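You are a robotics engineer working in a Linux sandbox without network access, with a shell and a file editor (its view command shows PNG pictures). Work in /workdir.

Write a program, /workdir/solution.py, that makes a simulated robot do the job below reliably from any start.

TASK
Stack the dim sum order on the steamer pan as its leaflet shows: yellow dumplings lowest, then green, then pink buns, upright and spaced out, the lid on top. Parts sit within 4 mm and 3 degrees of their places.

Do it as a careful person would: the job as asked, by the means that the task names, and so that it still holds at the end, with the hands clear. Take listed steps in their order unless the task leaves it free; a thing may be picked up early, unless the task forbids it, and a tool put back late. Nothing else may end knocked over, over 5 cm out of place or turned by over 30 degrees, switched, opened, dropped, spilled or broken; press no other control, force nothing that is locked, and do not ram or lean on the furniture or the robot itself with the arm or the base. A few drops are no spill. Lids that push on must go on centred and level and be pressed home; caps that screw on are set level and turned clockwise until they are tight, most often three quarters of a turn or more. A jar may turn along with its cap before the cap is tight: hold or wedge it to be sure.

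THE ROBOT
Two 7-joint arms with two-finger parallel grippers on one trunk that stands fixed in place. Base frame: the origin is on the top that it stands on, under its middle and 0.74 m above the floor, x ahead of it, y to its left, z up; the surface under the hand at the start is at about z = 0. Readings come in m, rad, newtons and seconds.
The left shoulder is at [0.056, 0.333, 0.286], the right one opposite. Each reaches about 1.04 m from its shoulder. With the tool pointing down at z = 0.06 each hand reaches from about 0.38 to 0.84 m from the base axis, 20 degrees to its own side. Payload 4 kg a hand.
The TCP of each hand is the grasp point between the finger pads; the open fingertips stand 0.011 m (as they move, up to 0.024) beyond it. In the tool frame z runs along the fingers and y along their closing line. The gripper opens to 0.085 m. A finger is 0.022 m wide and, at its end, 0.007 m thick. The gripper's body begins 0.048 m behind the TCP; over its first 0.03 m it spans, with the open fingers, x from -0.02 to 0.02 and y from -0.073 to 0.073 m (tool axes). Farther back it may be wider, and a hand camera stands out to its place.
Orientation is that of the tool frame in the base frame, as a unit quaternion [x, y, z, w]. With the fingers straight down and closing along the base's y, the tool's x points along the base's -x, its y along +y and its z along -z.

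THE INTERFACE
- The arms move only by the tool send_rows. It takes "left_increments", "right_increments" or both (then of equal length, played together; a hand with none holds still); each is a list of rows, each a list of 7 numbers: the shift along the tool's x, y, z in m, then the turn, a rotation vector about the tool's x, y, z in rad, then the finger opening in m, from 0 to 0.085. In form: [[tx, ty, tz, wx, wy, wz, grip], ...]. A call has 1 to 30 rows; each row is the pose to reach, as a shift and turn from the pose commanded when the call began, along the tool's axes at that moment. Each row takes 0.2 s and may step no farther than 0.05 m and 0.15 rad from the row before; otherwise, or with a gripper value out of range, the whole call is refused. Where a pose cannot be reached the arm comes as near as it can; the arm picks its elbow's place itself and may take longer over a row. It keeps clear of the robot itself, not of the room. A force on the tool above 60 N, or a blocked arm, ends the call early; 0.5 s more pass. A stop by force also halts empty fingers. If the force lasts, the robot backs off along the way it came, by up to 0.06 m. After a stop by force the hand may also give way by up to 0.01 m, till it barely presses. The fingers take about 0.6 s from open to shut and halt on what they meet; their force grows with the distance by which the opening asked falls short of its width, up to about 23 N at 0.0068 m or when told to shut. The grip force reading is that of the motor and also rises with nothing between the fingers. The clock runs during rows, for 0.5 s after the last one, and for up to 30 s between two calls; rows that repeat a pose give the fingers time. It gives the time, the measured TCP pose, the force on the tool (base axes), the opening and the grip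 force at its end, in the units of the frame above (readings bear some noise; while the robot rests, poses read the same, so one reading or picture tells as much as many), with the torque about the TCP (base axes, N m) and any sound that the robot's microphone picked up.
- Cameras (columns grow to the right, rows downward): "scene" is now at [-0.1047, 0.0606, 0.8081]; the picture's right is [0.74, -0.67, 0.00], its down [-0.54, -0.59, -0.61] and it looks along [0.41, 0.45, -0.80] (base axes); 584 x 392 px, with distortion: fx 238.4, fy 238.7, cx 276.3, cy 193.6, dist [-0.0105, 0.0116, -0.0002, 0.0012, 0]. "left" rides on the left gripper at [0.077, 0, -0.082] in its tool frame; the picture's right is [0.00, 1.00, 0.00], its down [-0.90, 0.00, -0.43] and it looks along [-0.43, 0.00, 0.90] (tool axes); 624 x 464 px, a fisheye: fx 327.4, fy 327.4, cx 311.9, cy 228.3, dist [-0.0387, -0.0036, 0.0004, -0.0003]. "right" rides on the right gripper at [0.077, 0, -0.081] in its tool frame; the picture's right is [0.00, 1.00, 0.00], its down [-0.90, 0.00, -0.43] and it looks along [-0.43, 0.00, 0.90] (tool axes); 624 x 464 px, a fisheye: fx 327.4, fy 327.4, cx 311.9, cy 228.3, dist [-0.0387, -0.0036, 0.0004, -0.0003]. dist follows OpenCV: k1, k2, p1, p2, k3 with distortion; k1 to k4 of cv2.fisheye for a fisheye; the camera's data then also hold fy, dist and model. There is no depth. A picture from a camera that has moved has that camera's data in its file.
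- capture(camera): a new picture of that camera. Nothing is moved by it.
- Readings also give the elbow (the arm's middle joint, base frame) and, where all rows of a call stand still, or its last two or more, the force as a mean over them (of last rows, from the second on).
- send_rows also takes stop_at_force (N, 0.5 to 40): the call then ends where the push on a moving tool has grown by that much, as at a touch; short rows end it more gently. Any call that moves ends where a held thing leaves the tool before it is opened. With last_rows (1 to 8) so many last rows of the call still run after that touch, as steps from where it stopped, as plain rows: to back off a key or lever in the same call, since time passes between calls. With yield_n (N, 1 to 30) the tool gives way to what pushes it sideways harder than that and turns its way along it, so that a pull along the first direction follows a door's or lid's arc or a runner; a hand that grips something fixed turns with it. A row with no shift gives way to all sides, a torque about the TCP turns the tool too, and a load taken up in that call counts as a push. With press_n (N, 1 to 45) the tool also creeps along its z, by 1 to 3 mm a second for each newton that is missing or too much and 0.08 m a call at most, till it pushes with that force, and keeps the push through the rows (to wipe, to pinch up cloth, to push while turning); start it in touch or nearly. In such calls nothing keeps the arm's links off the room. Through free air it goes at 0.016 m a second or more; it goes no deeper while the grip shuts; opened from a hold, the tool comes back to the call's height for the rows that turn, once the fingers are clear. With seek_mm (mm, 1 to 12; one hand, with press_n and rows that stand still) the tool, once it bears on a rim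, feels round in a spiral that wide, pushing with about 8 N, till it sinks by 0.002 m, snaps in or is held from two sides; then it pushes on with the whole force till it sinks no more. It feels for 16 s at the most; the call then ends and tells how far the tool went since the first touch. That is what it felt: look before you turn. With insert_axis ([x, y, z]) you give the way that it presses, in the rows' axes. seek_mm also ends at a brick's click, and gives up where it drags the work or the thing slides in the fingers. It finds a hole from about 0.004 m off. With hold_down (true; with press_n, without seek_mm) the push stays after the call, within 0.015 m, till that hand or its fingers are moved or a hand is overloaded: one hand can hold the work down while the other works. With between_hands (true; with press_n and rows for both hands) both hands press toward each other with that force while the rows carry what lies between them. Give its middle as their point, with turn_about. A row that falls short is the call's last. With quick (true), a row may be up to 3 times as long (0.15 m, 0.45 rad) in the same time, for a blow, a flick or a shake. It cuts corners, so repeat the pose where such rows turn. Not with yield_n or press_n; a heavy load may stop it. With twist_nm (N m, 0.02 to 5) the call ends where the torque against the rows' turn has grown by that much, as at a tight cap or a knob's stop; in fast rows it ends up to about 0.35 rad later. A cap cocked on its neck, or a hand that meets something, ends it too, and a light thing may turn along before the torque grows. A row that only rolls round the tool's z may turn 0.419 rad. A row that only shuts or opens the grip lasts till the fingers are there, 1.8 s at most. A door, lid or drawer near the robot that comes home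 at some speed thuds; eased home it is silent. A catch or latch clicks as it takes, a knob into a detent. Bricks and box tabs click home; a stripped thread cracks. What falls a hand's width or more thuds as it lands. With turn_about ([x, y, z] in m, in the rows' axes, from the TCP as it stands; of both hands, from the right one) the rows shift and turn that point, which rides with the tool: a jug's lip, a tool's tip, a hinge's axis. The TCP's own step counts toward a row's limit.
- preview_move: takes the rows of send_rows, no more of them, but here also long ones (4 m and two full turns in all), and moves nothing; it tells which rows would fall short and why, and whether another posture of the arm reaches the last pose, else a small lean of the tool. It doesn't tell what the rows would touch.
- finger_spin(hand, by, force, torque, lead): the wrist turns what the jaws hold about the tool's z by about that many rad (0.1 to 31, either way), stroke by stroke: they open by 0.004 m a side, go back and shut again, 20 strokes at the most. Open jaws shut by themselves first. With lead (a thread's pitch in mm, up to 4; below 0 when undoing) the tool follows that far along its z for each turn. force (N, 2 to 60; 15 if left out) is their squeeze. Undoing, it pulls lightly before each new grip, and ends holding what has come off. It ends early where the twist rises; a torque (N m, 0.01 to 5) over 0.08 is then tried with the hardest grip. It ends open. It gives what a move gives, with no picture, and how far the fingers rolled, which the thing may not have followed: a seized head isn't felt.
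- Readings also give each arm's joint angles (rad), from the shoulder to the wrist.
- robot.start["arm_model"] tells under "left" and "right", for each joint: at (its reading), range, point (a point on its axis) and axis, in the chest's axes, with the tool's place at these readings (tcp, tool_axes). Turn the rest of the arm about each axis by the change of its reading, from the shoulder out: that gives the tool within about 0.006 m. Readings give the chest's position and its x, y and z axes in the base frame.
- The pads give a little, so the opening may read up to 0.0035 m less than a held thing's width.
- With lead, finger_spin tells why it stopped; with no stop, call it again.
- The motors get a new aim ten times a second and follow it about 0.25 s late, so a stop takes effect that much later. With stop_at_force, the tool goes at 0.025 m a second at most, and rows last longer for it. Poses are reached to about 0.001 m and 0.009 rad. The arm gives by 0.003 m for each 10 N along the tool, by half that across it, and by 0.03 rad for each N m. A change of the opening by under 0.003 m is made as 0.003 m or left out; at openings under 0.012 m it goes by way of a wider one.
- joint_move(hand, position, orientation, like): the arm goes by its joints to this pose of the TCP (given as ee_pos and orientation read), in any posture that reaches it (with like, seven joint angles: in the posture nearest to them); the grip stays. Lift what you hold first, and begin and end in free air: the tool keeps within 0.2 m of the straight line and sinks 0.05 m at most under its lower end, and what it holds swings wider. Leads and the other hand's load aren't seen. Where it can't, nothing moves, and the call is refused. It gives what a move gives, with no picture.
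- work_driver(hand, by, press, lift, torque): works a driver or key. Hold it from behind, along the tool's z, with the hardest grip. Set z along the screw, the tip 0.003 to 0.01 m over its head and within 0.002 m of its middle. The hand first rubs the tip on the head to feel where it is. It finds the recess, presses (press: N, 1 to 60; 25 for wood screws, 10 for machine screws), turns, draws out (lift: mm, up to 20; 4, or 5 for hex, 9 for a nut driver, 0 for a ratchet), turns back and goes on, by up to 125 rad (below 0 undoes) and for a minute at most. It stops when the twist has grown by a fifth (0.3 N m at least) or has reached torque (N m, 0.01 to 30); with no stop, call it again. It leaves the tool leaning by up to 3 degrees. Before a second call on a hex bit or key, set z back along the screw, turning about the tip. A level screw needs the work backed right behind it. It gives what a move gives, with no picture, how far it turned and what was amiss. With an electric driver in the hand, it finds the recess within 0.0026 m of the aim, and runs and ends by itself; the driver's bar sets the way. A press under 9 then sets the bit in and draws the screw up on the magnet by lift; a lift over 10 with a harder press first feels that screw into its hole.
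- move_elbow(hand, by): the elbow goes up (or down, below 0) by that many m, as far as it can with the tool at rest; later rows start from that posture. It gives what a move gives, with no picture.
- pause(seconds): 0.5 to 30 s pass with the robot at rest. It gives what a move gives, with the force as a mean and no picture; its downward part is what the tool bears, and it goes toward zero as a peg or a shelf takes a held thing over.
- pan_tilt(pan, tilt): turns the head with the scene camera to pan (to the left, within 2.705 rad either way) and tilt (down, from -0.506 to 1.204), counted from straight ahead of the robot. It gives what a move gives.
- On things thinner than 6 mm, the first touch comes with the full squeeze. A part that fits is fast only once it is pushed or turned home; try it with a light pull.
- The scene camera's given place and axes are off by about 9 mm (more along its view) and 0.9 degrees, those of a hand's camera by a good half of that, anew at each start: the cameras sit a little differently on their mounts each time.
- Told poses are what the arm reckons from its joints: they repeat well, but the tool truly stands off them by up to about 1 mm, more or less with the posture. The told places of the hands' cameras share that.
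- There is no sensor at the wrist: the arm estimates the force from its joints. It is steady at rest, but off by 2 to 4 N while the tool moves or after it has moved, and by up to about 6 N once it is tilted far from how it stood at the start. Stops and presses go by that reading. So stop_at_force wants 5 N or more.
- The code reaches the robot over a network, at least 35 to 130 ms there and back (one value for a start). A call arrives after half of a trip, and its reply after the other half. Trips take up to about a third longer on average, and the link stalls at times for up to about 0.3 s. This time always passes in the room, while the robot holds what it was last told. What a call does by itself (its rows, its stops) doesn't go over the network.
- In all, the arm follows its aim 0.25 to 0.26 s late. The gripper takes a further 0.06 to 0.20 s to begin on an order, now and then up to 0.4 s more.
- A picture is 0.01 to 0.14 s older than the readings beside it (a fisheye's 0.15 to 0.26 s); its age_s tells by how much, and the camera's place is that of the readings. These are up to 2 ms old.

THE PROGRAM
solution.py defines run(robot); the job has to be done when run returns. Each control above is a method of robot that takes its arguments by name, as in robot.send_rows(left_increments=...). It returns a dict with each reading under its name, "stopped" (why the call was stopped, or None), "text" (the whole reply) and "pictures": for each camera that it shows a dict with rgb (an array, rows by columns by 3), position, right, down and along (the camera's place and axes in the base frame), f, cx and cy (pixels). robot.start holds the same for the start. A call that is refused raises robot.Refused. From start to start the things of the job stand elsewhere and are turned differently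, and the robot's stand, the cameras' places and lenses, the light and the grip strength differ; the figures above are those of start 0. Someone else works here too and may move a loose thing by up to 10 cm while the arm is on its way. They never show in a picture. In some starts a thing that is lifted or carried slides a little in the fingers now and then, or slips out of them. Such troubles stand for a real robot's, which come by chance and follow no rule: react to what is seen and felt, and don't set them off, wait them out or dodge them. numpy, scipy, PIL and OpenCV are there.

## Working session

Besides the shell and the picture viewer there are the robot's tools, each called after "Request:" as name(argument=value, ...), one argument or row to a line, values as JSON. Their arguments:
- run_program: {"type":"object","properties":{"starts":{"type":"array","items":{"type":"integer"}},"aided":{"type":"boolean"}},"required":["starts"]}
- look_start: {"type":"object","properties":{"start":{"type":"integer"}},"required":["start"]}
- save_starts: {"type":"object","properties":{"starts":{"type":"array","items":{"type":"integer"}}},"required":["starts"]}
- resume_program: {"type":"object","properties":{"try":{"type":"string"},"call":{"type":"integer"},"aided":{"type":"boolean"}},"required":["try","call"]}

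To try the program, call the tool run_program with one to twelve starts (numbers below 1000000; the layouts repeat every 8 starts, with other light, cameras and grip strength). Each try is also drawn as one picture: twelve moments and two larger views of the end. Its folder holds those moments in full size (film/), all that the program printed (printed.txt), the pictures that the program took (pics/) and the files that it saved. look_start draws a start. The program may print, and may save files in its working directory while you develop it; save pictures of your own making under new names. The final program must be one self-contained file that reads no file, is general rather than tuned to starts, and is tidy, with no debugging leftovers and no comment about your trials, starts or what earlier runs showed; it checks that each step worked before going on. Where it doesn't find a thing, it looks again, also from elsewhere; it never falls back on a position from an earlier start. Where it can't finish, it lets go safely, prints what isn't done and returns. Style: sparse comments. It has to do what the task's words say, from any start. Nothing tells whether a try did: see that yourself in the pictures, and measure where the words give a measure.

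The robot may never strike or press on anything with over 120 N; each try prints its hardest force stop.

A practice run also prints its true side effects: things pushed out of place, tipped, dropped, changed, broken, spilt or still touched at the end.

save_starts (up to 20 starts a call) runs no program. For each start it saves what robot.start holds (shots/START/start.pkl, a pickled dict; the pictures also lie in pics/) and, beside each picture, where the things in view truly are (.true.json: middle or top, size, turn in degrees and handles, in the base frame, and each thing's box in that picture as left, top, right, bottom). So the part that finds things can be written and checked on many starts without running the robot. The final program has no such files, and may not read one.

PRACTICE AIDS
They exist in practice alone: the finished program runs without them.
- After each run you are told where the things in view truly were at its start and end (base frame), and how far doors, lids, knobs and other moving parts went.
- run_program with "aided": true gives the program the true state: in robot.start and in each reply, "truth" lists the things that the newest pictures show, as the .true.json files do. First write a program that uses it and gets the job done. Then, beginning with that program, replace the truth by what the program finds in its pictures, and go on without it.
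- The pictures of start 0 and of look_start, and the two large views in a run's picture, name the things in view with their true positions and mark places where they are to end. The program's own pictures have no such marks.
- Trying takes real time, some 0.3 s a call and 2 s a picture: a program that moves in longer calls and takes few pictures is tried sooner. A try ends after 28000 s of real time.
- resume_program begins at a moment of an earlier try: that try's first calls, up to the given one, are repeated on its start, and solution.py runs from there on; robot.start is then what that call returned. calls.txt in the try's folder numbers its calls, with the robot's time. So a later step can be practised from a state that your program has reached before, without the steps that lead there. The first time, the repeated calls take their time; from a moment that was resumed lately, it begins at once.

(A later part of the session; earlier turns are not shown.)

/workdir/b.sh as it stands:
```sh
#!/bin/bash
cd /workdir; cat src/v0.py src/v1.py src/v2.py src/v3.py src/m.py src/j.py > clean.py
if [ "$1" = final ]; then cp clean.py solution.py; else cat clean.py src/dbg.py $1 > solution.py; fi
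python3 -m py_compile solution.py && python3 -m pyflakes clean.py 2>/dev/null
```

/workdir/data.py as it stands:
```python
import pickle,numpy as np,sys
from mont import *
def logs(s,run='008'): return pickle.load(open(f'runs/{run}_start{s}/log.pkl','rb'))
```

```bash
cd /workdir; sed -n 295,350p src/j.py; cat src/dbg.py; cat src/v3.py; cat e13.py
```

```text
            self.find({shape: 1}, [near])
            old = min(self.of_kind(shape), key=lambda thing: flat(thing.centre, near))
            view = self.look(old.centre, 0.2)
            self.loose.remove(old)
            found = find_parts(view, old.centre, 0.14, (shape,)) if view else []
            self.note(found)
            for thing in found:
                if thing in self.loose and flat(thing.centre, old.centre) < 0.03:
                    return thing
        raise Trouble(f'no {shape.name} stays in sight')

    def grasps(self, part):
        """Tool poses that pinch a basket's wall or the lid's handle, and the opening to come with."""
        if part.shape is LID:
            axes = part.axes @ level(part.yaw + np.array([0, np.pi]))
            return np.stack([part.centre + part.axes @ [0, 0, 0.0425]] * 2), axes, 0.04
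        yaws, sides = grid(YAWS, np.array([-1, 1]))
        axes = part.axes @ level(yaws)
        return part.centre + axes[:, :, 1] * sides[:, None] * WALL_RADIUS + 0.002 * axes[:, :, 2], axes, 0.03

    def setting(self, part, positions, axes):
        """Tool poses that put part, as held in the given poses, on its seat."""
        change = turn(wrap(self.direction - part.yaw, np.pi) * UP) @ turn(swing(part.axes[:, 2], UP))
        return self.seat(part.shape) + (positions - part.centre) @ change.T, change @ axes

    def hovers(self, part, position, axes):
        """Poses beside a setting pose from which the camera sees the stack past the held part."""
        offset = (part.centre - self.arm.position) @ self.arm.axes
        sides = [np.sign(offset[1])] if part.shape is BASKET else [1, -1]
        return np.array([position + axes @ [-0.045, 0.12 * side, 0] + 0.04 * UP for side in sides])

    def pick_part(self, part):
        """Pinches part; gives its fit as seen in the hand, or None if it is not there."""
        arm = self.arm
        positions, axes, opening = self.grasps(part)
        ends, end_axes = self.setting(part, positions, axes)
        balls = hand_balls(opening)
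        below = [thing for thing in self.stack if flat(thing.centre, part.centre) < 0.05]
        cost = self.cost(positions, axes, balls, self.solids(part, *below)) + self.turning(positions, axes)
        cost += arm.strain(ends + 0.04 * UP, end_axes) + arm.strain(positions + 0.08 * UP, axes)
        cost += 6 * np.linalg.norm((positions - self.stack[0].centre)[:, :2], axis=1)
        best = cost.argmin()
        if cost[best] > 100:
            raise Trouble(f'the {part.shape.name} cannot be reached')
        position, axes = positions[best], axes[best]
        arm.grip = opening
        self.travel(position + 0.045 * UP, axes)
        check = measure_part(arm.view(), part.shape, part.centre, axes=part.axes, least=0.45)
        if not check or flat(check.centre, part.centre) > 0.004:
            return None
        if arm.touch(position, 12, 0.005) and np.linalg.norm(position - arm.position) > 0.004:
            arm.go(arm.position + 0.05 * UP)
            return None
        arm.go(position, axes)
        arm.set_grip(0.0, 3)
        view = arm.view()


import pickle, traceback, time as _time
LOG=[]; TR={}
def _name(t): return {'pork':'yellow','chive':'green','peach':'pink'}.get(t['name'].split()[0],t['name'].split()[-1])
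def _r(x,k=1000,n=1): return np.round(np.array(x,float)*k,n).tolist()
def _truth(state,name,p):
    c=[t for t in state.get('truth') or [] if _name(t)==name]
    if not c: return None
    off={'basket':.028,'lid':-.0095,'pan':.02}
    P=lambda t:np.array(t['centre'])+UP*off.get(name,-t['size'][2]/2)
    t=min(c,key=lambda t:np.linalg.norm(P(t)-p))
    return 'true-est %s yaw %s tilt %s'%(_r(P(t)-p),t['yaw'],t['tilt'])
def _wrap(cls,name,fn):
    old=getattr(cls,name)
    def new(self,*a,**k):
        r=old(self,*a,**k); fn(self,r,*a,**k); return r
    setattr(cls,name,new)
OUT=[]
def _p(self,*a): OUT.append(' '.join(map(str,('%6.1f'%self.state['time_s'],*a))))
def _view(self,v):
    import sys
    who=sys._getframe(2).f_code.co_name+'/'+sys._getframe(3).f_code.co_name
    pic={k:x for k,x in v.picture.items() if k!='rgb'}; pic['png']=cv2.imencode('.png',np.asarray(v.picture['rgb']))[1]
    LOG.append((who,pic,self.state.get('truth'),(self.position,self.axes),self.reading('opening'),self.state['time_s'],self.mount,self.gain))
_wrap(Arm,'view',_view)
def _send(self,r,rows,**k):
    hi=self.posture(self.position,self.axes)[1]; d=np.linalg.norm(hi-self.reading('elbow')); TR['elbow']=max(TR.get('elbow',0),d); TR['calls']=TR.get('calls',0)+1
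    if r and 'changed' not in r and not ('held thing' in r and not any(rows[0][:6])): _p(self,'STOP',r[:70],'rows',len(rows),'grip',_r(self.grip),_r(self.reading('opening')))
    if 'short' in self.state['text'] or 'fell' in self.state['text']: _p(self,'SHORT',[l for l in self.state['text'].split('\n') if 'short' in l or 'fell' in l][0][:200])
    snd=[l for l in self.state['text'].split('\n') if 'sound' in l.lower() or 'thud' in l]
    if snd: _p(self,'SOUND',snd[0][:120])
_wrap(Arm,'send',_send)
_re=Arm.raise_elbow
def _raise(self):
    d=lambda:np.linalg.norm(self.posture(self.position,self.axes)[1]-self.reading('elbow'))
    a,t,p=d(),self.state['time_s'],self.position; _re(self)
    if a>.07 and (d()>.07 or a>.13 or np.linalg.norm(p-self.position)>.002): _p(self,'elbow',self.side,_r([a,d()],n=0),'dt %.1f'%(self.state['time_s']-t),'shift',_r(self.position-p),_r(self.reading('joint angles'),1,2))
Arm.raise_elbow=_raise
_wrap(Arm,'unwind',lambda s,r:_p(s,'UNWIND',s.side,_r(s.reading('joint angles'),1,2)))
_wrap(Job,'tune_camera',lambda s,r,*a:_p(s,'mount',s.arm.side,_r(s.arm.mount),len(s.loose)))
_wrap(Job,'survey',lambda s,r:_p(s,'survey dir %.1f'%np.degrees(s.direction),'pan',_r(s.stack[0].centre),len(s.loose),'pics',len(LOG)))
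_wrap(Job,'pick_part',lambda s,r,p:r is None and _p(s,'pick failed',p.shape.name))
_wrap(Job,'stack_part',lambda s,r,sh:_p(s,'STACKED',sh.name,_r(s.stack[-1].centre-s.stack[0].centre),'%.1f'%np.degrees(wrap(s.stack[-1].yaw-s.direction,np.pi)),_truth(s.state,sh.name,s.stack[-1].centre)))
_wrap(Arm,'touch',lambda s,r,p,f,*a:f<10 and s.position[2]-p[2]>.0015 and _p(s,'touch',r,_r(s.position-p),s.reading('contact_force')))
_mp=measure_part
def measure_part(view,shape,guess,loose=False,*a,**k):
    r=_mp(view,shape,guess,loose,*a,**k)
    if loose and (r is None or np.linalg.norm(r.centre-guess)>.0045 or r.axes[2,2]<.9986): _p(TR['job'],'  loose',shape.name,r and (_r(r.centre-guess),_r(r.axes[:2,2],57.3),round(float(np.degrees(r.yaw)%180),1),'s%.2f'%r.fit.support),r and _truth(TR['job'].state,shape.name,r.centre))
    return r
_wrap(Job,'move_dumpling',lambda s,r,f,an,ins,sq:(r!='set' or f in ins) and _p(s,f.shape.name,r,'from',_r(f.centre,n=0),'tilt %.2f'%np.arccos(min(1,-s.arm.axes[2,2])),'sq %.3f'%sq,'stray' if f in ins else ''))
_ho=Job.holds
def _holds(s,view,kind,grip,*a):
    r=_ho(s,view,kind,grip,*a); t=_truth(s.state,kind.name,s.arm.position+s.arm.axes@grip[0])
    if not r or (t and (max(map(abs,eval(t[9:t.index(']')+1])))>2.2 or int(t.split()[-1])>3)): _p(s,'   holds',r,t,'op',_r(s.arm.reading('opening')-kind.width))
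    return r
Job.holds=_holds
def _fill(s,r,kind,angles):
    fs=find_food(View_last[0],s.stack[-1].centre-SLATS_BELOW_RIM*UP,.07)
    _p(s,'filled',kind.name,[round(min([flat(f.centre,x) for f in fs]+[.099])*1e3,1) for x in s.slots(angles)],[_truth(s.state,kind.name,x)[9:].split(' yaw')[0] for x in s.slots(angles)] if s.state.get('truth') else '')
View_last=[None]
_wrap(Job,'look_at_stack',lambda s,r,*a:View_last.__setitem__(0,r[0]))
_wrap(Job,'fill',_fill)
_ji=Job.__init__
def _init(s,robot): _ji(s,robot); TR['job']=s
Job.__init__=_init
_run=run
def run(robot):
    try: _run(robot)
    except Exception: print(traceback.format_exc()[-900:])
    open('notes.txt','w').write('\n'.join(OUT)+'\n'); print('end t',TR['job'].state['time_s'],'calls',TR.get('calls'),'pics',len(LOG),'elbow %.3f'%TR.get('elbow',0))
    pickle.dump(LOG,open('log.pkl','wb'))


# The leaflet's stand when it lies on its face: the corners of its panel, seen from the middle of its raised edge.
PANEL = np.array([[0.2, -0.21, -0.167], [0.2, 0.21, -0.167], [-0.097, 0.21, -0.167], [-0.097, -0.21, -0.167]])


def edge_map(views, around, half, step):
    """Edges on the level of around as complex numbers, at twice the angle of their normals, and where it is seen."""
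    total = weights = 0
    for view in views:
        points, colour, free = view.plan(around, half, step)
        image = np.log(colour + 40)
        gy, gx = np.gradient(cv2.GaussianBlur(image, (0, 0), 0.8) - cv2.GaussianBlur(image, (0, 0), 2.5), axis=(0, 1))
        edge = ((gx + 1j * gy) ** 2).mean(2)
        rays = points - view.position
        weight = free * (rays[..., 2] / np.linalg.norm(rays, axis=2)) ** 8
        total, weights = total + weight * edge / (np.abs(edge) + 0.025 ** 2), weights + weight
    return points, total / (weights + 0.01), weights > 0.05


def under(image, corners, step):
    """The image's mean under a line or polygon, for each place of that figure's origin."""
    size = int(np.abs(corners[:, :2]).max() / step) + 2
    kernel = np.zeros((2 * size + 1,) * 2, np.float32)
    cv2.fillPoly(kernel, [np.round(size + corners[:, :2] / step).astype(np.int32)], 1)
    return spread(image, kernel / kernel.sum())


def find_stand(views, around, step=0.004):
    """The middle of the raised edge, and the panel's direction, of a stand that has fallen onto the parts."""
    points, low, _ = edge_map(views, at(around, BOARD_TOP + BASKET.below + 0.004), 0.6, step)
    points, high, _ = edge_map(views, at(around, points[0, 0, 2] - PANEL[0, 2]), 0.6, step)
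    found = []
    for yaw in np.radians(np.arange(0, 360, 2)):
        corners, score = PANEL @ turn(yaw * UP).T, 1
        lines = [(low, corners[[i - 1, i]]) for i in range(4)] + [(high, corners[:2] - corners[:2].mean(0))]
        for edges, line in lines:
            across = -np.real(edges * np.exp(-2j * bearing(line[1] - line[0])))
            score = score * np.maximum(under(cv2.GaussianBlur(across, (0, 0), 1), line, step), 0) ** 0.2
        found.append((score.max(), points[np.unravel_index(score.argmax(), score.shape)], yaw))
    score, edge, yaw = max(found, key=lambda each: each[0])
    return (edge, yaw) if score > 0.33 else None


def berths(views, foot, taken, step=0.004):
    """Ways (cost, raised edge, direction) to lay the stand on the bare top around the arm's foot."""
    points, edges, seen = edge_map(views, at(foot, 0), 0.8, step)
    bare = (cv2.GaussianBlur(np.abs(edges), (0, 0), 1) < 0.3) & seen
    for centre, radius in taken:
        bare &= np.linalg.norm(points - at(centre, 0), axis=2) > radius
    room = step * cv2.distanceTransform(bare.astype(np.uint8), cv2.DIST_L2, 5)
    areas = cv2.connectedComponents((room > 0.015).astype(np.uint8))[1]
    room *= np.isin(areas, areas[(np.linalg.norm(points - at(foot, 0), axis=2) < 0.15) & (areas > 0)])
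    for yaw in np.radians(np.arange(0, 360, 5)):
        ease = under(1 - np.exp(-room / 0.015), PANEL @ turn(yaw * UP).T, step)
        for i, j, value in peaks(ease, 0.92, 0.05 / step):
            yield 200 * (1 - value), at(points[i, j], 0.004 - PANEL[0, 2]), yaw

def run(robot):
    job=Job(robot); arm=job.arms[0]; rng=np.random.default_rng(int(np.asarray(robot.start['pictures']['scene']['rgb']).sum()))
    K={'yellow':YELLOW,'green':GREEN,'pink':PINK}
    job.take_arm(arm,[np.array([.55,.5,0])]); arm.go([.5,.62,.36],level(1.0),within=.02); arm.raise_elbow(); arm.view()
    arm.set_grip(0,4); S=arm.reading('grip_force'); arm.set_grip(.05)
    for t in job.state['truth']:
        n=_name(t); c=np.array(t['centre'])
        if n in K: job.loose.append(Thing(K[n],at(c,.016)))
        elif n=='lid': job.loose.append(Thing(LID,at(c,.0325)))
        elif n=='basket': job.loose.append(Thing(BASKET,at(c,.068)))
        elif n=='pan': job.loose.append(Thing(PAN,at(c,.052)))
    foods=[t for t in job.loose if isinstance(t.shape,Dumpling)]; off=rng.integers(60); cnt={}; REC=[]
    def cur(k,p):
        ts=[u for u in job.state['truth'] if _name(u)==k.name]
        u=min(ts,key=lambda u:flat(u['centre'],p)); return np.array(u['centre'])-UP*u['size'][2]/2,u['tilt']
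    stops=[]; old=Arm.send
    def send(self,rows,**k):
        r=old(self,rows,**k)
        if r: stops.append('c' if not any(rows[0][:6]) else 'M')
        return r
    Arm.send=send
    def one(o):
        arm.grip=o; arm.send([[0]*6+[o]]); return round((k.width-arm.reading('opening'))*1e3,1),arm.reading('grip_force')
    V=VARIANTS
    try:
      for i,f in enumerate(foods):
        k=f.shape; d,st=V[(i+off)%len(V)]; cnt[k.name]=cnt.get(k.name,0)+1
        yaws,leans=grid(YAWS,np.arange(0,.51,.05)); A=pose(yaws,leans); P=job.pinch(k,f.centre,A)
        cost=job.cost(P,A,hand_balls(k.width+.012),job.solids(f),.008)+job.turning(P,A)+arm.strain(P+.07*UP,A)+5*leans
        A0=A[cost.argmin()]; arm.grip=k.width+.012
        job.travel(job.pinch(k,f.centre,A0)+.06*UP,A0); arm.view()
        for rep in range(6 if k is YELLOW else 3):
            c,tilt=cur(k,f.centre); A=turn(rng.uniform(-.15,.15)*UP)@A0
            if tilt>5 or abs(c[2]-.016)>.003 or flat(c,f.centre)>.012: break
            p=job.pinch(k,at(c,.016)+rng.normal(0,.0005,3)*[1,1,0],A); stops.clear()
            arm.grip=k.width+.012; arm.go(p,A,.012,within=.0007)
            def nudge():
                o=arm.reading('opening')
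                for j in range(4):
                    r=one(o-(st+.3*j)*1e-3)
                    if o-arm.reading('opening')>.001: break
                    stops.append('r')
                return r
            for sub in range(3):
                stops.clear(); one(k.width+.009); one(k.width+(6-d)*1e-3); a=nudge(); stops.append('|'); b=nudge()
                if sub<2:
                    arm.send([[0,0,.0002*(-1)**sub,0,0,0,arm.grip]]); b2=round((k.width-arm.reading('opening'))*1e3,1),arm.reading('grip_force')
                    REC.append(dict(S=S,name=k.name[0]+str(cnt[k.name]),d=d,st=st,a=a,b=b,b2=b2,z=1,e=[0,0,0],t=0,stops=''.join(stops)))
            arm.go(p+.04*UP,A,.012,within=.004); b2=round((k.width-arm.reading('opening'))*1e3,1),arm.reading('grip_force'); z=cur(k,c)[0][2]-c[2]
            if z>.02: arm.go(p+[-.04,-.03,.06],turn(.25*UP)@A,.03,within=.004)
            arm.go(p+.012*UP,A,.03,within=.001)
            c2,t2=cur(k,c); e=(c2-c-(arm.position-p))*1e3
            REC.append(dict(S=S,name=k.name[0]+str(cnt[k.name]),d=d,st=st,a=a,b=b,b2=b2,z=z,e=e,t=t2,stops=''.join(stops)))
            if e[2]<-8: arm.set_grip(k.width+.012); continue
            arm.go(p+.0008*UP,A,.005,within=.001); arm.set_grip(k.width+.008)
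        arm.go(arm.position+.06*UP,within=.004)
    except Trouble as t: print(t)
    pickle.dump(REC,open('rec.pkl','wb'))
VARIANTS=[(2,2.1),(2.6,2.1),(3.2,2.1)]
```

```bash
cd /workdir; cat src/v0.py src/v1.py src/v2.py
```

```text
import cv2
import numpy as np
from scipy.ndimage import gaussian_filter1d, map_coordinates
from scipy.optimize import least_squares
from scipy.spatial.transform import Rotation

UP = np.array([0.0, 0.0, 1.0])


def wrap(angle, period=2 * np.pi):
    return (angle + period / 2) % period - period / 2


def heading(angle):
    angle = np.asarray(angle, float)
    return np.stack([np.cos(angle), np.sin(angle), np.zeros_like(angle)], -1)


def bearing(vector):
    return float(np.arctan2(vector[1], vector[0]))


def flat(a, b):
    return float(np.hypot(a[0] - b[0], a[1] - b[1]))


def at(point, z):
    return np.array([point[0], point[1], z], float)


def turn(vector):
    return Rotation.from_rotvec(vector).as_matrix()


class View:
    """A picture, with its camera's model and the part of it that the gripper leaves free."""

    def __init__(self, picture, gain=None, mount=None):
        self.picture = picture
        rgb = np.asarray(picture['rgb'], np.float32)
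        self.gain = self.grey_balance(rgb) if gain is None else gain
        self.rgb = np.minimum(rgb * self.gain, 255 * self.gain.min()).astype(np.float32)
        self.fisheye = picture.get('model') == 'fisheye'
        self.dist = np.array([*picture.get('dist', []), 0, 0, 0, 0, 0], float)
        self.focal = np.array([picture['f'], picture.get('fy', picture['f'])])
        self.middle = np.array([picture['cx'], picture['cy']])
        self.free = np.ones(rgb.shape[:2], np.uint8)
        if self.fisheye:
            v, u = np.indices(self.free.shape)
            self.free[np.hypot(u - self.middle[0], v - self.middle[1]) > 0.97 * self.focal[0]] = 0
        self.set_mount(np.zeros(6) if mount is None else mount)

    @staticmethod
    def grey_balance(rgb):
        pixels = cv2.blur(rgb, (5, 5))[::4, ::4].reshape(-1, 3)
        pixels = pixels[(pixels.min(1) > 45) & (pixels.max(1) < 240)]
        gain = np.ones(3, np.float32)
        for spread in (0.3, 0.15, 0.08):
            scaled = pixels * gain
            grey = pixels[np.ptp(scaled, axis=1) < spread * scaled.max(1)]
            if len(grey) > 100:
                gain = np.median(grey.mean(1, keepdims=True) / grey, axis=0)
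        return gain.astype(np.float32)

    def set_mount(self, mount):
        axes = np.column_stack([self.picture[k] for k in ('right', 'down', 'along')])
        self.position = np.asarray(self.picture['position']) + axes @ mount[:3]
        self.axes = axes @ turn(mount[3:])

    def project(self, points):
        x, y, z = np.moveaxis((points - self.position) @ self.axes, -1, 0)
        k = self.dist
        if self.fisheye:
            r = np.hypot(x, y) + 1e-12
            t = np.minimum(np.arctan2(r, z), 1.5)
            s = t * np.polyval([k[3], k[2], k[1], k[0], 1], t * t) / r
            u, v = x * s, y * s
        else:
            x, y = x / np.maximum(z, 1e-3), y / np.maximum(z, 1e-3)
            q = np.minimum(x * x + y * y, 4)
            s = np.polyval([k[4], k[1], k[0], 1], q)
            u = x * s + 2 * k[2] * x * y + k[3] * (q + 2 * x * x)
            v = y * s + 2 * k[3] * x * y + k[2] * (q + 2 * y * y)
        return np.stack([u, v], -1) * self.focal + self.middle

    def rays(self, pixels):
        m = (np.asarray(pixels, float) - self.middle) / self.focal
        r = np.linalg.norm(m, axis=-1, keepdims=True) + 1e-12
        k = self.dist
        terms = [k[3], k[2], k[1], k[0], 1] if self.fisheye else [k[4], k[1], k[0], 1]
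        t = r
        for _ in range(6):
            t = r / np.polyval(terms, t * t)
        t = t if self.fisheye else np.arctan(t)
        return np.concatenate([m / r * np.sin(t), np.cos(t)], -1) @ self.axes.T

    def on_plane(self, pixels, z):
        ray = self.rays(pixels)
        return self.position + ray * (z - self.position[2]) / np.minimum(ray[..., 2:], -1e-3)

    def read(self, pixels):
        grid = np.asarray(pixels, np.float32).reshape(pixels.shape[0], -1, 2)
        colour = cv2.remap(self.rgb, grid, None, cv2.INTER_LINEAR, borderMode=cv2.BORDER_REPLICATE)
        free = cv2.remap(self.free, grid, None, cv2.INTER_NEAREST)
        return colour.reshape(*pixels.shape[:-1], 3), free.reshape(pixels.shape[:-1]) > 0

    def sample(self, points):
        return self.read(self.project(points))

    def plan(self, centre, half, step):
        """The picture as seen from above on the level of centre: rows run along y, columns along x."""
        ticks = np.arange(-round(half / step), round(half / step) + 1) * step
        points = centre + np.stack([*np.meshgrid(ticks, ticks), np.zeros((len(ticks),) * 2)], -1)
        return (points, *self.sample(points))

    def hide_fingers(self, position, axes, opening):
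        gap = opening / 2
        tip = 0.025 - 0.012 * (opening / 0.085) ** 2
        for side in (1, -1):
            for sections in (((tip, gap, gap + 0.008, 0.012), (tip - 0.04, gap, gap + 0.015, 0.013)),
                             ((tip - 0.04, gap, gap + 0.02, 0.015), (-0.055, gap / 2, 0.05 + gap / 2, 0.02))):
                corners = [[x, side * y, z] for z, inner, outer, width in sections
                           for x in (-width, width) for y in np.linspace(inner, outer, 4)]
                pixels = self.project(position + np.array(corners) @ axes.T).astype(np.int32)
                cv2.fillConvexPoly(self.free, cv2.convexHull(pixels), 0)
        self.free = cv2.erode(self.free, np.ones((7, 7), np.uint8))

    def hide_part(self, part):
        ring = (part.shape.radius + 0.002) * heading(np.linspace(0, 2 * np.pi, 48))
        local = np.concatenate([ring, ring - part.shape.below * UP])
        pixels = self.project(part.centre + local @ part.axes.T).astype(np.int32)
        cv2.fillConvexPoly(self.free, cv2.convexHull(pixels), 0)


# Weights of red, green and blue that fall across an edge, from the thing to what is behind it.
LIGHT = np.array([0.5, 0.5, 0.0])
BAMBOO = np.array([[1.0, 0.0, -0.75], LIGHT])
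YELLOWNESS = np.array([0.3, 0.3, -1.0])
GREENNESS = np.array([-0.625, 1.0, -0.375])
FILLING = np.array([0.2, -0.9, 0.8])


class Rim:
    """A round part that reaches below and above its rim, with the rim's edges (radius, rise, channel, sign)."""

    def __init__(self, name, below, above, *circles):
        self.name, self.below, self.above, self.circles = name, below, above, circles
        self.radius = circles[0][0]

    def contours(self, view, centre, axes):
        out = heading(np.linspace(0, 2 * np.pi, 120, endpoint=False))
        for radius, rise, channel, sign in self.circles:
            local = radius * out + rise * UP
            points = centre + local @ axes.T
            tangent = view.project(points + 1e-3 * np.cross(UP, out) @ axes.T) - view.project(points)
            yield local, sign * tangent[:, ::-1] * [-1, 1] / np.linalg.norm(tangent, axis=1, keepdims=True), channel


class Dumpling:
    """A round body of this least width: its outline, then its top marks, each a channel and a profile (r, z in mm)."""

    def __init__(self, name, width, *bodies):
        self.name, self.width = name, width
        out = heading(np.linspace(0, 2 * np.pi, 72, endpoint=False))
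        self.bodies = [(channel, np.concatenate([r * out + z * UP for r, z in profile]) / 1000)
                       for channel, profile in bodies]
        self.skin = self.bodies[0][1]
        self.radius, _, self.height = self.skin.max(0)
        self.middle = 0.45 * self.height

    def contours(self, view, centre, axes):
        for channel, skin in self.bodies:
            count = 48 if skin.max(0)[0] > 0.01 else 20
            normal = heading(np.linspace(0, 2 * np.pi, count, endpoint=False))[:, :2]
            yield skin[np.argmax(normal @ view.project(centre + skin @ axes.T).T, axis=1)], normal, channel


def trace(view, shape, centre, axes, reach):
    """Edges near the shape's contours: model points, pixels, normals, and how many points lay in view."""
    found, visible, total = [], [], 0
    for index, (local, normal, channel) in enumerate(shape.contours(view, centre, axes)):
        points = centre + local @ axes.T
        pixels = view.project(points)
        span = np.maximum(reach * view.focal[0] / np.linalg.norm(points - view.position, axis=1), 2.0)
        steps = np.arange(-np.ceil(span.max()) - 3, np.ceil(span.max()) + 3.1, 0.5)
        colour, free = view.read(pixels[:, None] + steps[:, None] * normal[:, None])
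        level = colour.max(2).mean(1, keepdims=True) + 30
        fall = (-2 * gaussian_filter1d(colour @ np.atleast_2d(channel).T, 2.0, axis=1, order=1)).max(2) / level
        near = np.abs(steps) <= span[:, None]
        peak = (fall >= np.roll(fall, 1, 1)) & (fall > np.roll(fall, -1, 1)) & near & free
        score = np.where(peak, np.minimum(fall, 0.06) * (1 - 0.5 * np.abs(steps) / span[:, None]), 0)
        rows, best = np.arange(len(points)), np.clip(score.argmax(1), 1, len(steps) - 2)
        a, b, c = (fall[rows, best + i] for i in (-1, 0, 1))
        offset = steps[best] + 0.25 * (a - c) / np.minimum(a - 2 * b + c, -1e-9)
        seen = free[:, np.abs(steps) <= 2].all(1)
        good = seen & peak[rows, best] & (b > 0.008)
        found.append(np.column_stack([local, pixels + offset[:, None] * normal, normal, 0 * b + index])[good])
        visible.append(seen.sum())
        total += len(seen)
    return np.concatenate(found), np.array(visible), total


def misfit(view, edges, centre, axes):
    return np.sum((view.project(centre + edges[:, :3] @ axes.T) - edges[:, 3:5]) * edges[:, 5:7], axis=1)


class Fit:
    """The place of a shape in one picture. With loose, its height and lean are found as well."""

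    def __init__(self, view, shape, centre, reaches=(0.004, 0.002, 0.0012), axes=np.eye(3), loose=False):
        self.view, self.shape, self.centre, self.axes = view, shape, np.array(centre, float), axes
        self.support = self.marks = self.visible = 0.0
        start = np.zeros(5 if loose else 3 if isinstance(shape, Rim) else 2)
        self.height, self.stiffness = centre[2], 0.02 if loose else 1.0
        for reach in reaches:
            self.edges, visible, total = trace(view, shape, self.centre, self.axes, reach)
            if len(self.edges) < 12:
                self.support = self.marks = 0.0
                return
            scale = view.focal[0] / np.linalg.norm(self.centre - view.position)
            x = least_squares(self.residual, start, loss='cauchy', f_scale=max(0.5, 0.3 * reach * scale),
                              xtol=1e-3, ftol=1e-4).x
            self.centre, self.axes = self.moved(x)
            close = np.abs(misfit(view, self.edges, self.centre, self.axes)) < max(1.0, 0.0009 * scale)
            self.support, self.visible = close.sum() / visible.sum(), visible.sum() / total
            self.marks = np.sum(close & (self.edges[:, 7] > 0)) / max(visible[1:].sum(), 10)
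        self.edges = self.edges[close]
        if not loose:
            # A rim may look a little large or small; it is put back on its level along the line of sight.
            size = (self.height - view.position[2]) / (self.centre[2] - view.position[2])
            self.centre = at(view.position + size * (self.centre - view.position), self.height)
            self.support *= abs(size - 1) < 0.05

    def moved(self, x):
        x = np.append(x, np.zeros(5 - len(x)))
        return self.centre + x[:3] / 1000, turn([x[3] / 100, x[4] / 100, 0]) @ self.axes

    def residual(self, x):
        centre, axes = self.moved(x)
        rise = np.full(100, 100 * self.stiffness * (centre[2] - self.height))
        return np.concatenate([misfit(self.view, self.edges, centre, axes), rise, 0.1 * x[2:]])


# Sizes in m. A part's place is the middle of its rim; a dumpling's is the middle of its foot.
BOARD_TOP, TRAY_FLOOR = 0.012, 0.016
NEST, SLATS_BELOW_RIM, WALL_RADIUS = 0.007, 0.044, 0.0701
PAN = Rim('pan', 0.040, 0.0, (0.0819, 0.0, LIGHT, 1), (0.0688, -0.001, LIGHT, -1))
BASKET = Rim('basket', 0.056, 0.0, (0.0753, -0.0024, BAMBOO, 1), (0.0678, 0.0, LIGHT, -1))
LID = Rim('lid', 0.0205, 0.040, (0.0765, 0.0, BAMBOO, 1))
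YELLOW = Dumpling('yellow', 0.0314,
                  (YELLOWNESS, [(13.3, 0), (15.9, 6), (16.4, 13), (16.6, 26.3), (12.3, 29.5)]),
                  (FILLING, [(12.4, 27.5), (12.2, 29.5)]), (-GREENNESS, [(4.2, 31.5), (3.6, 33)]))
GREEN = Dumpling('green', 0.0371,
                 (GREENNESS, [(12, 0), (16.7, 4), (19.3, 9), (19.2, 14), (17.5, 19), (12, 24), (6, 31)]),
                 (LIGHT, [(4.9, 32)]))
PINK = Dumpling('pink', 0.0409,
                (-GREENNESS, [(12, 0), (18.7, 4), (20.9, 10), (20.8, 16), (18.8, 22), (14, 28), (6, 34)]))
ORDER = ((YELLOW, (45, 135, 225, 315)), (GREEN, (90, 210, 330)), (PINK, (90, 210, 330)))
SLOT_RADIUS = 0.0343
WIDE = (0.012, 0.006, 0.003, 0.0012)


def annulus(inner, outer, step):
    n = int(np.ceil(outer / step))
    y, x = np.mgrid[-n:n + 1, -n:n + 1] * step
    r = np.hypot(x, y)
    weight = ((r >= inner) & (r <= outer)).astype(np.float32)
    return weight / weight.sum(), x / np.maximum(r, step), y / np.maximum(r, step)


def spread(image, kernel):
    return cv2.filter2D(image.astype(np.float32), -1, kernel.astype(np.float32), borderType=cv2.BORDER_CONSTANT)


def peaks(score, least, apart):
    score = score.copy()
    while score.max() > least:
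        row, column = np.unravel_index(score.argmax(), score.shape)
        yield row, column, float(score[row, column])
        cv2.circle(score, (int(column), int(row)), int(apart), 0, -1)


def hues(colour):
    """Masks of the pixels that are tan or yellow, green and pink."""
    r, g, b = np.moveaxis(colour, -1, 0)
    level = colour.max(-1) + 10
    green, warm = colour @ GREENNESS / level, ((r + g) / 2 - b) / level
    is_green = (green > 0.12) & (g > 1.04 * r)
    is_pink = (green < -0.1) & (b > g - 0.02 * level) & (b > 0.3 * r)
    is_tan = (warm > 0.14) & (g > 0.55 * r) & ~is_green & ~is_pink
    return {name: mask & (level > 45) for name, mask in (('yellow', is_tan), ('green', is_green), ('pink', is_pink))}


def roundness(colour, free, step, circles):
    """For each place in a plan, how much of these circles about it shows as an edge: 0 to 1."""
    level = cv2.GaussianBlur(colour.max(2), (0, 0), 3) + 30
    score = 0
    for radius, _, channel, sign in circles:
        image = cv2.GaussianBlur((colour @ np.atleast_2d(channel).mean(0)).astype(np.float32), (0, 0), 1)
        gy, gx = np.gradient(image) / level
        weight = free / (np.hypot(gx, gy) + 0.01)
        band, x, y = annulus(radius - 0.75 * step, radius + 0.75 * step, step)
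        fall = -sign * (spread(gx * weight, band * x) + spread(gy * weight, band * y))
        score = score + fall / np.maximum(spread(free, band), 0.6) / len(circles)
    return score


def spot_rims(view, shape, around, half, least=0.4, step=0.002):
    """Rough places on the level of around where the picture shows this rim, best first."""
    points, colour, free = view.plan(around, half + 0.09, step)
    disc = annulus(0, 0.065, step)[0]
    tan = spread(hues(colour)['yellow'] & free, disc) / np.maximum(spread(free, disc), 0.1)
    score = roundness(colour, free, step, shape.circles) * (tan < 0.35 if shape is PAN else tan > 0.2)
    score *= np.abs(points - around).max(2) <= half
    return [points[i, j] for i, j, _ in peaks(score, least, 0.06 / step)]


def grain(view, centre, axes, periods, angles):
    """Direction and strength of the stripes in a disc, given as periods at angles to that direction."""
    ticks = np.arange(-56, 57) * 0.001
    x, y = np.meshgrid(ticks, ticks)
    colour, free = view.sample(centre + np.stack([x, y, 0 * x], -1) @ axes.T)
    weight = (np.clip(1.5 - 1.5 * (x * x + y * y) / 0.056 ** 2, 0, 1) * free).astype(np.float32)
    image = np.log(colour @ np.array([0.25, 0.25, 0.5], np.float32) + 20)
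    image -= cv2.GaussianBlur(image * weight, (0, 0), 7) / (cv2.GaussianBlur(weight, (0, 0), 7) + 1e-6)
    spectrum = np.abs(np.fft.fftshift(np.fft.fft2(image * weight, (512, 512)))) / max(weight.sum(), 1500)
    directions = np.arange(0, np.pi, 0.002)
    strength = 1
    for period, angle in zip(periods, angles):
        radii = 0.512 / period * np.array([0.96, 1, 1.04])[:, None, None]
        u, v = np.moveaxis(256 + radii * heading(directions + angle)[:, :2], -1, 0)
        strength = strength * np.sqrt(np.abs(map_coordinates(spectrum, [v, u], order=3).max(0)))
    return float(directions[strength.argmax()]), float(strength.max()), float(np.median(strength))


def slats(fit):
    """Direction of a basket's slats, or None where it shows none."""
    angle, peak, usual = grain(fit.view, fit.centre - SLATS_BELOW_RIM * fit.axes[:, 2], fit.axes,
                               (0.016, 0.008), (np.pi / 2, np.pi / 2))
    return bearing(fit.axes @ heading(angle)) if peak > max(0.03, 4 * usual) else None


def handle(fit):
    """Direction of the lid's handle: that line of the weave along which the weave is hidden."""
    angle, peak, usual = grain(fit.view, fit.centre + 0.008 * fit.axes[:, 2], fit.axes,
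                               (0.0147, 0.0147), (np.pi / 4, -np.pi / 4))
    if peak < max(0.008, 2.5 * usual):
        return None

    def weave(direction):
        along, across = heading(direction), heading(direction + np.pi / 2)
        local = (np.linspace(-0.026, 0.026, 53)[:, None, None] * along
                 + np.linspace(-0.0025, 0.0025, 5)[:, None] * across + 0.035 * UP)
        colour, free = fit.view.sample(fit.centre + local @ fit.axes.T)
        image = gaussian_filter1d(np.log(colour.sum(2) + colour[..., 2] + 60), 1.0, axis=0)
        ripple = (image - gaussian_filter1d(image, 5.0, axis=0))[free]
        return np.abs(ripple).mean() if ripple.size else 1.0

    return bearing(fit.axes @ heading(min((angle, angle + np.pi / 2), key=weave)))


def spot_food(view, around, half, step=0.0015):
    """Rough places (kind, foot) of what looks like dumplings on the level of around."""
    points, colour, free = view.plan(around + 0.029 * UP, half, step)
    score = roundness(colour, free, step, [(0.0123, 0, FILLING, 1)])
    found = [(YELLOW, at(points[i, j], around[2])) for i, j, _ in peaks(score, 0.5, 0.02 / step)]
    points, colour, free = view.plan(around + 0.014 * UP, half, step)
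    masks = hues(colour)
    for kind in (YELLOW, GREEN, PINK):
        mask = masks[kind.name] & free
        inside, outside = annulus(0, 0.9 * kind.radius, step)[0], annulus(0.026, 0.031, step)[0]
        score = (spread(mask, inside) / np.maximum(spread(free, inside), 0.6)
                 - spread(mask, outside) / np.maximum(spread(free, outside), 0.3))
        if kind is not YELLOW:
            edge = roundness(colour, free, step, [(kind.radius, 0, kind.bodies[0][0], 1)])
            score = np.maximum(score, edge * (spread(mask, inside) > 0.1))
        found += [(kind, at(points[i, j], around[2]))
                  for i, j, _ in peaks(cv2.GaussianBlur(score, (0, 0), 1), 0.45, 0.027 / step)]
    return found


class Thing:
    """A part or dumpling as last seen."""

    def __init__(self, shape, centre, yaw=0.0, axes=np.eye(3), upright=True, fit=None):
        self.shape, self.centre, self.yaw, self.axes = shape, np.array(centre, float), yaw, axes
        self.upright, self.fit = upright, fit

    def solid(self):
        """The thing as an upright tube: x, y, inner radius, outer radius, top."""
        if isinstance(self.shape, Dumpling):
            return [*self.centre[:2], -1, self.shape.radius, self.centre[2] + self.shape.height]
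        return [*self.centre[:2], -1, self.shape.radius + 0.001, self.centre[2] + self.shape.above]


def measure_part(view, shape, guess, loose=False, axes=np.eye(3), reaches=(0.005, 0.0025, 0.0012), least=0.55):
    fit = Fit(view, shape, guess, reaches, axes, loose)
    if fit.support < least or fit.visible < (0.2 if flat(view.position, guess) < 0.12 else 0.35):
        return None
    yaw = {BASKET: slats, LID: handle}.get(shape, lambda _: 0.0)(fit)
    return None if yaw is None else Thing(shape, fit.centre, yaw, fit.axes, fit=fit)


def find_parts(view, around, half, shapes=(PAN, BASKET, LID)):
    """The pan, baskets and lid that stand on the board."""
    found = []
    for shape in shapes:
        for guess in spot_rims(view, shape, at(around, BOARD_TOP + shape.below), half, 0.45):
            thing = measure_part(view, shape, guess, least=0.8 if shape is LID else 0.5)
            if thing and all(flat(thing.centre, other.centre) > 0.1 for other in found):
                found.append(thing)
    return found


def find_food(view, around, half, guesses=(), least=0.6):
    """The dumplings that stand upright on the level of around."""
    found = []
    for kind, guess in [*guesses, *spot_food(view, around, half)]:
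        fit = Fit(view, kind, guess, (0.005, 0.003, 0.0015))
        coloured = hues(view.plan(fit.centre + kind.middle * UP, 0.011, 0.002)[1])[kind.name].mean() > 0.4
        good = coloured and fit.visible > 0.55 and fit.support > least and (kind is PINK or fit.marks > 0.5)
        if good and all(flat(fit.centre, other.centre) > 0.02 for other in found):
            found.append(Thing(kind, fit.centre, fit=fit))
    return found


def calibrate(views):
    """How the camera sits off its told place, from rims that several pictures share."""
    mount = np.zeros(6)
    fits = [thing.fit for view in views for thing in find_parts(view, view.position, 0.3)]
    for reaches in ((0.004, 0.002), (0.002, 0.0012), None):
        marks, seen = [], []
        for fit in fits:
            same = [i for i, m in enumerate(marks) if m.shape is fit.shape and flat(m.centre, fit.centre) < 0.05]
            seen.append(same[0] if same else len(marks))
            marks += [] if same else [fit]

        def residual(x):
            errors = []
            for fit, i in zip(fits, seen):
                fit.view.set_mount(x[:6])
                errors.append(misfit(fit.view, fit.edges, at(x[6 + 2 * i:], fit.centre[2]), np.eye(3)))
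            return np.concatenate(errors + [np.tile(x[:6] / 0.012, 200)])

        if len(fits) < len(marks) + 3:
            return None
        x = np.concatenate([mount] + [m.centre[:2] for m in marks])
        x = least_squares(residual, x, loss='cauchy', f_scale=1.0, x_scale=0.001, ftol=1e-5).x
        mount, error = x[:6], np.median(np.abs(residual(x)[:-1200]))
        if reaches:
            fits = [Fit(fit.view, fit.shape, at(x[6 + 2 * i:], fit.centre[2]), reaches) for fit, i in zip(fits, seen)]
            fits = [fit for fit in fits if fit.support > 0.6]
    return mount if error < 0.7 else None
```

```bash
cd /workdir; ./b.sh final; cat src/fallen.py; cat vis.py; cat ev.py; ls
```

```text
def spot_fallen(view, kind, around, half, step=0.002):
    """Rough middles, on the level of around, of round patches of this dumpling's colour, best first."""
    points, colour, free = view.plan(around, half, step)
    hue = colour @ kind.bodies[0][0] / (colour.max(2) + 30)
    disc, ring = annulus(0, 0.013, step)[0], annulus(0.022, 0.028, step)[0]
    inner, outer = (spread(hue * free, k) / np.maximum(spread(free, k), 0.3) for k in (disc, ring))
    score = (inner - outer) * (spread(hues(colour)[kind.name] & free, disc) > 0.5) * (inner > 0.13 * (kind is YELLOW))
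    return [points[i, j] for i, j, _ in peaks(cv2.GaussianBlur(score, (0, 0), 1), 0.05, 0.028 / step)]


def fit_fallen(views, kind, middle, axes, reaches):
    """Fits a dumpling's middle and axes to several pictures; gives the share of its contours that they show, too."""
    def moved(x):
        turned = axes @ turn([x[3] / 20, x[4] / 20, 0])
        return middle + x[:3] / 1000 - kind.middle * turned[:, 2], turned

    def residual(x):
        foot, turned = moved(x)
        return np.concatenate([misfit(view, edges, foot, turned) for view, edges in zip(views, found)] + [0.05 * x])

    for reach in reaches:
        found, visible, _ = zip(*(trace(view, kind, *moved(np.zeros(5)), reach) for view in views))
        x = least_squares(residual, np.zeros(5), loss='cauchy', f_scale=400 * reach, xtol=1e-2, ftol=1e-3).x
        score = np.exp(-residual(x)[:-5] ** 2 / 1.5).sum() / max(sum(count[0] for count in visible), 30 * len(views))
        middle, axes = middle + x[:3] / 1000, moved(x)[1]
    return score, middle, axes


def find_fallen(views, kind, guess):
    """The dumpling near guess, however it lies, from pictures of several sides; None if they show none."""
    planes = [(0.02 * np.eye(3), guess)]
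    for view in views:
        for spot in sorted(spot_fallen(view, kind, guess, 0.06), key=lambda spot: flat(spot, guess))[:1]:
            ray = (spot - view.position) / np.linalg.norm(spot - view.position)
            planes += [(np.eye(3) - np.outer(ray, ray), spot)] if flat(spot, guess) < 0.025 else []
    middle = np.linalg.solve(sum(m for m, _ in planes), sum(m @ point for m, point in planes))
    leans = [np.zeros(3)] + [tilt * way for tilt in (0.8, 1.6, 2.4) for way in heading(np.arange(8) * np.pi / 4)]
    fits = sorted((fit_fallen(views, kind, middle, turn(lean), (0.007, 0.003)) for lean in leans), key=lambda f: -f[0])
    score, middle, axes = max((fit_fallen(views, kind, *fit[1:], (0.003, 0.002, 0.0015)) for fit in fits[:6]),
                              key=lambda fit: fit[0] + 0.05 * (fit[2][2, 2] > 0.97))
    return Thing(kind, middle - kind.middle * axes[:, 2], axes=axes, fit=score) if score > 0.2 else None


for f in ('v0','v1','v2','v3'): exec(open(f'src/{f}.py').read())
from data import *
import time
np.set_printoptions(precision=4,suppress=True,linewidth=170)
def mk(l,gain=None,mount=None):
    tag,c,tr,(p,R),op=l
    v=View(c,gain,mount); v.hide_fingers(p,R,op); return v
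NAME={'pork':'yellow','chive':'green','peach':'pink'}
def tname(t): return NAME.get(t['name'].split()[0],t['name'].split()[-1])
def rl(run):
    L=pickle.load(open(f'runs/{run}/log.pkl','rb')); out=[]
    for who,pic,tr,(p,R),op,t,mount,gain in L:
        pic=dict(pic); pic['rgb']=cv2.imdecode(pic.pop('png'),1); out.append(dict(who=who,pic=pic,truth=tr,p=p,R=R,op=op,t=t,mount=mount,gain=gain))
    return out
def vw(l,mount=None):
    v=View(l['pic'],l['gain'],l['mount'] if mount is None else mount); v.hide_fingers(l['p'],l['R'],l['op']); return v
def show(L,idx,n=4,sc=.75,name='v/a.png'): mont([lab(L[i]['pic']['rgb'],'%d %s %.0f'%(i,L[i]['who'],L[i]['t'])) for i in idx],n,name,sc)
import pickle,sys,glob,numpy as np,re
N={'pork':'y','chive':'g','peach':'p'}
def ev(d):
    L=pickle.load(open(d+'/log.pkl','rb')); S={}; F={}
    for who,pic,tr,(p,R),op,t,mount,gain in L:
        cur={}
        for u in tr or []:
            n=N.get(u['name'].split()[0],u['name'].split()[-1]); c=np.array(u['centre'])*1e3
            k='pan' if n=='pan' else {73:'b1',122:'b2',171:'b3',222:'lid'}.get(round(c[2])) if n in('basket','lid') else None
            if k and (k=='pan' or 'pan' in S and np.hypot(*(c[:2]-S['pan'][0]))<20): S[k]=(c[:2],u['yaw'])
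            if n in 'ygp' and 'pan' in S and np.hypot(*(c[:2]-S['pan'][0]))<70 and abs(c[2]-{'y':71,'g':122,'p':173}[n])<3: cur.setdefault(n,[]).append((c[:2],u['tilt']))
        for n,v in cur.items():
            if len(v)>=len(F.get(n,[])): F[n]=v
    if 'pan' not in S: return 'no truth'
    P,Y=S['pan']; o=[]
    for k in('b1','b2','b3','lid'):
        if k in S: o.append('%s(%+d,%+d|%+d)'%(k,*np.round(S[k][0]-P),(S[k][1]-Y+90)%180-90))
    for n,b,A in(('y','b1',(45,135,225,315)),('g','b2',(90,210,330)),('p','b3',(90,210,330))):
        if n in F and b in S:
            e=[]
            for C,y in((P,Y),S[b]):
                y=Y+(y-Y+90)%180-90; a=np.radians(y+np.array(A)); sl=C+34.3*np.c_[np.cos(a),np.sin(a)]
                e.append(max(np.linalg.norm(sl-c,axis=1).min() for c,_ in F[n]))
            o.append('%s%d %.1f/%.1f t%d'%(n,len(F[n]),*e,max(t for _,t in F[n])))
    return ' '.join(o)
for r in sys.argv[1:]:
    for d in sorted(glob.glob(f'runs/{r}_*'),key=lambda d:int(re.findall(r'start(\d+)',d)[0])):
        try: print(d[5:].ljust(14),ev(d))
        except Exception as e: print(d,repr(e))
__pycache__
b.sh
cam.py
clean.py
data.py
e1.py
e10.py
e11.py
e12.py
e13.py
e14.py
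e15.py
e16.py
e17.py
e18.py
e19.py
e2.py
e20.py
e21.py
e3.py
e4.py
e5.py
e6.py
e7.py
e8.py
e9.py
ev.py
lib0.py
lib1.py
mk.sh
mont.py
mounts.pkl
pics
runs
shots
solution.py
src
src_012
src_028
src_033
start0
t1.py
t10.py
t11.py
t12.py
t13.py
t14.py
t15.py
t16.py
t17.py
t18.py
t19.py
t2.py
t20.py
t21.py
t22.py
t23.py
t24.py
t25.py
t26.py
t27.py
t28.py
t29.py
t3.py
t30.py
t31.py
t32.py
t33.py
t34.py
t4.py
t5.py
t6.py
t7.py
t8.py
t9.py
v
vis.py
```

```bash
cd /workdir; ls runs/034_start77; sed -n 110,135p runs/034_start77/calls.txt | cut -c1-250; cat runs/034_start77/notes.txt | cut -c1-200 | head -40; cat runs/034_start67/notes.txt | cut -c1-200 | head -30; ls runs | cut -c1-3 | uniq -c | tr '\n' ' '
```

```text
calls.txt
film
film.png
log.pkl
notes.txt
pics
printed.txt
solution.py
110 217.1 s send_rows
111 217.2 s capture
112 220.0 s send_rows
113 220.1 s capture
114 221.8 s send_rows
115 221.9 s capture
116 223.6 s send_rows
117 224.4 s send_rows
118 225.3 s send_rows
119 226.1 s send_rows
120 227.1 s send_rows
121 228.4 s send_rows
122 230.0 s send_rows
123 232.0 s send_rows
124 232.2 s capture
125 233.6 s send_rows
126 233.7 s capture
127 235.4 s send_rows
128 235.5 s capture
129 237.2 s send_rows
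130 238.0 s send_rows
131 239.1 s send_rows
132 239.9 s send_rows
133 240.7 s send_rows
134 242.0 s send_rows
135 243.4 s send_rows
 158.7 mount left [-0.6, -2.3, -1.1, -0.9, -3.7, -11.2] 15
 179.3 survey dir 78.6 pan [628.2, 380.9, 52.0] 14 pics 27
 217.1 STACKED basket [0.0, 0.6, 49.0] 0.0 true-est [-0.2, -0.6, -0.0] yaw 79.0 tilt 0
 232.0    holds False true-est [0.1, 0.1, -50.5] yaw 78.0 tilt 0 op -1.4
 232.0 yellow missed from [738.0, 604.0, 16.0] tilt 0.25 sq 0.065 
 311.5    holds False true-est [4.7, 69.0, -57.0] yaw -169.0 tilt 132 op -1.8
 311.5 yellow missed from [631.0, 702.0, 16.0] tilt 0.15 sq 0.065 
 313.1 yellow moved from [631.0, 702.0, 16.0] tilt 0.16 sq 0.077 
 327.8 STOP stopped in row 1 (left hand): the held thing left the tool; the comman rows 4 grip 30.6 30.4
 415.8 UNWIND left [0.14, 0.67, 0.1, 0.84, -0.09, 1.24, 0.08]
 509.6 UNWIND left [0.13, 0.66, 0.09, 0.85, -0.08, 1.23, 0.08]
  44.0 mount left [2.3, 1.9, -8.0, 5.6, 12.9, 7.5] 15
  64.3 survey dir 79.6 pan [596.4, 461.5, 52.0] 14 pics 10
  68.4 pick failed basket
 107.1 STACKED basket [-0.2, -0.2, 49.0] -0.2 true-est [-0.2, -0.3, -0.0] yaw 79.0 tilt 0
 121.7    holds False true-est [-0.1, -0.0, -49.7] yaw 128.0 tilt 0 op -1.4
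 121.7 yellow missed from [656.0, 771.0, 16.0] tilt 0.30 sq 0.065 
 164.8    holds False true-est [0.4, -1.4, -51.1] yaw 80.0 tilt 0 op -1.0
 164.8 yellow missed from [703.0, 686.0, 16.0] tilt 0.30 sq 0.065 
 263.9 filled yellow [0.3, 0.5, 0.9, 0.9] ['[0.2, -0.6, -0.0]', '[-0.1, -0.9, -0.0]', '[-0.8, -0.2, -0.0]', '[0.5, -0.9, -0.0]']
 286.7 touch False [-0.3, -0.4, 3.7] [-2.8, -1.5, 5.0]
 291.1   loose basket ([1.0, -1.2, -8.7], [-0.6, 2.1], 80.2, 's0.94') true-est [0.3, 0.9, 2.7] yaw 79.0 tilt 0
 314.8 STACKED basket [-0.4, 0.4, 98.0] -1.3 true-est [-0.0, -0.9, -0.0] yaw 78.0 tilt 0
 328.5 STOP stopped in row 1 (left hand): the held thing left the tool; the comman rows 7 grip 36.3 37.2
 330.3    holds False true-est [0.7, -0.1, -50.7] yaw 79.0 tilt 0 op 0.1
 330.3 green missed from [716.0, 759.0, 16.0] tilt 0.40 sq 0.065 
 428.9 filled green [0.2, 0.5, 0.5] ['[-0.4, 0.2, 0.5]', '[0.3, -0.3, 0.5]', '[0.6, 0.3, 0.5]']
 466.1 STACKED basket [0.7, 1.0, 147.0] 0.2 true-est [-0.2, -0.5, 0.0] yaw 80.0 tilt 0
 568.6 filled pink [0.6, 0.3, 0.3] ['[-0.0, -1.1, 0.5]', '[0.7, -0.7, 0.5]', '[0.0, -0.1, 0.5]']
 610.0 STACKED lid [-0.2, 0.7, 160.5] 0.3 true-est [-0.2, -0.2, -0.0] yaw 80.0 tilt 0
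      1 002       1 003       1 004       1 005       1 006       3 008       1 009       6 010       3 011       7 012       6 013       2 014       8 015       4 016       2 017       2 018       4 019       5 020      10 021       1 022       1 023       4 024       5 025       1 026       5 027       1 028       9 029       2 030       1 031       4 032       3 033      11 034       1 035       1 036 
```

```bash
cd /workdir; ls runs/*/rec.pkl; for f in e9 e10 e11 e12; do echo "== $f"; grep -n "def one\|VARIANT\|set_grip\|print" $f.py | cut -c1-220 | head -12; done
```

```text
runs/015_start10/rec.pkl
runs/015_start18/rec.pkl
runs/015_start36/rec.pkl
runs/015_start38/rec.pkl
runs/015_start43/rec.pkl
runs/015_start44/rec.pkl
runs/015_start46/rec.pkl
runs/015_start8/rec.pkl
runs/016_start10/rec.pkl
runs/016_start36/rec.pkl
runs/016_start44/rec.pkl
runs/016_start8/rec.pkl
runs/018_start10/rec.pkl
runs/018_start44/rec.pkl
runs/019_start10/rec.pkl
runs/019_start38/rec.pkl
runs/019_start43/rec.pkl
runs/019_start44/rec.pkl
runs/020_start10/rec.pkl
runs/020_start36/rec.pkl
runs/020_start43/rec.pkl
runs/020_start44/rec.pkl
runs/020_start8/rec.pkl
runs/023_start54/rec.pkl
runs/024_start47/rec.pkl
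runs/024_start48/rec.pkl
runs/024_start52/rec.pkl
runs/024_start54/rec.pkl
runs/035_start67/rec.pkl
== e9
6:    g([0]*4); print('strength',arm.reading('grip_force'),arm.reading('opening'))
15:            print(mode,step,' '.join(out))
18:    print(out)
== e10
6:    arm.set_grip(0,4); S=arm.reading('grip_force'); arm.set_grip(.05)
23:    def one(o):
25:    V=VARIANTS
37:            arm.go(p+(k.height-.001)*UP,A,.012,within=.0007); arm.set_grip(k.width-d*1e-3); a=round((k.width-arm.reading('opening'))*1e3,1),arm.reading('contact_force')[2]
45:            if e[2]<-8: arm.set_grip(k.width+.012); arm.go(p+k.height*UP,A,.02,within=.003); continue
46:            arm.go(p+.0008*UP,A,.005,within=.001); arm.set_grip(k.width+.008); arm.go(p+k.height*UP,A,.02,within=.003)
48:    except Trouble as t: print(t)
50:VARIANTS=[(1,2),(1.7,2),(2.4,2),(1,5),(1.7,5),(2.4,5)]
== e11
6:    arm.set_grip(0,4); S=arm.reading('grip_force'); arm.set_grip(.05)
23:    def one(o):
25:    t0=job.state['time_s']; r=robot.pan_tilt(pan=job.state['head pan, tilt'][0],tilt=job.state['head pan, tilt'][1]); job.state.update(r); print('pan_tilt',r['time_s']-t0)
33:        arm.set_grip(k.width+.015); arm.set_grip(k.width+(st-2)*1e-3)
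40:    print(list(c),list(c['pictures']['left']))
41:    arm.set_grip(k.width+.012); arm.go(p+.08*UP,A)
== e12
6:    arm.set_grip(0,4); S=arm.reading('grip_force'); arm.set_grip(.05)
23:    def one(o):
51:        arm.set_grip(k.width+.012); arm.go(p+.06*UP,A,within=.004)
52:    except Trouble as t: print(t)
```

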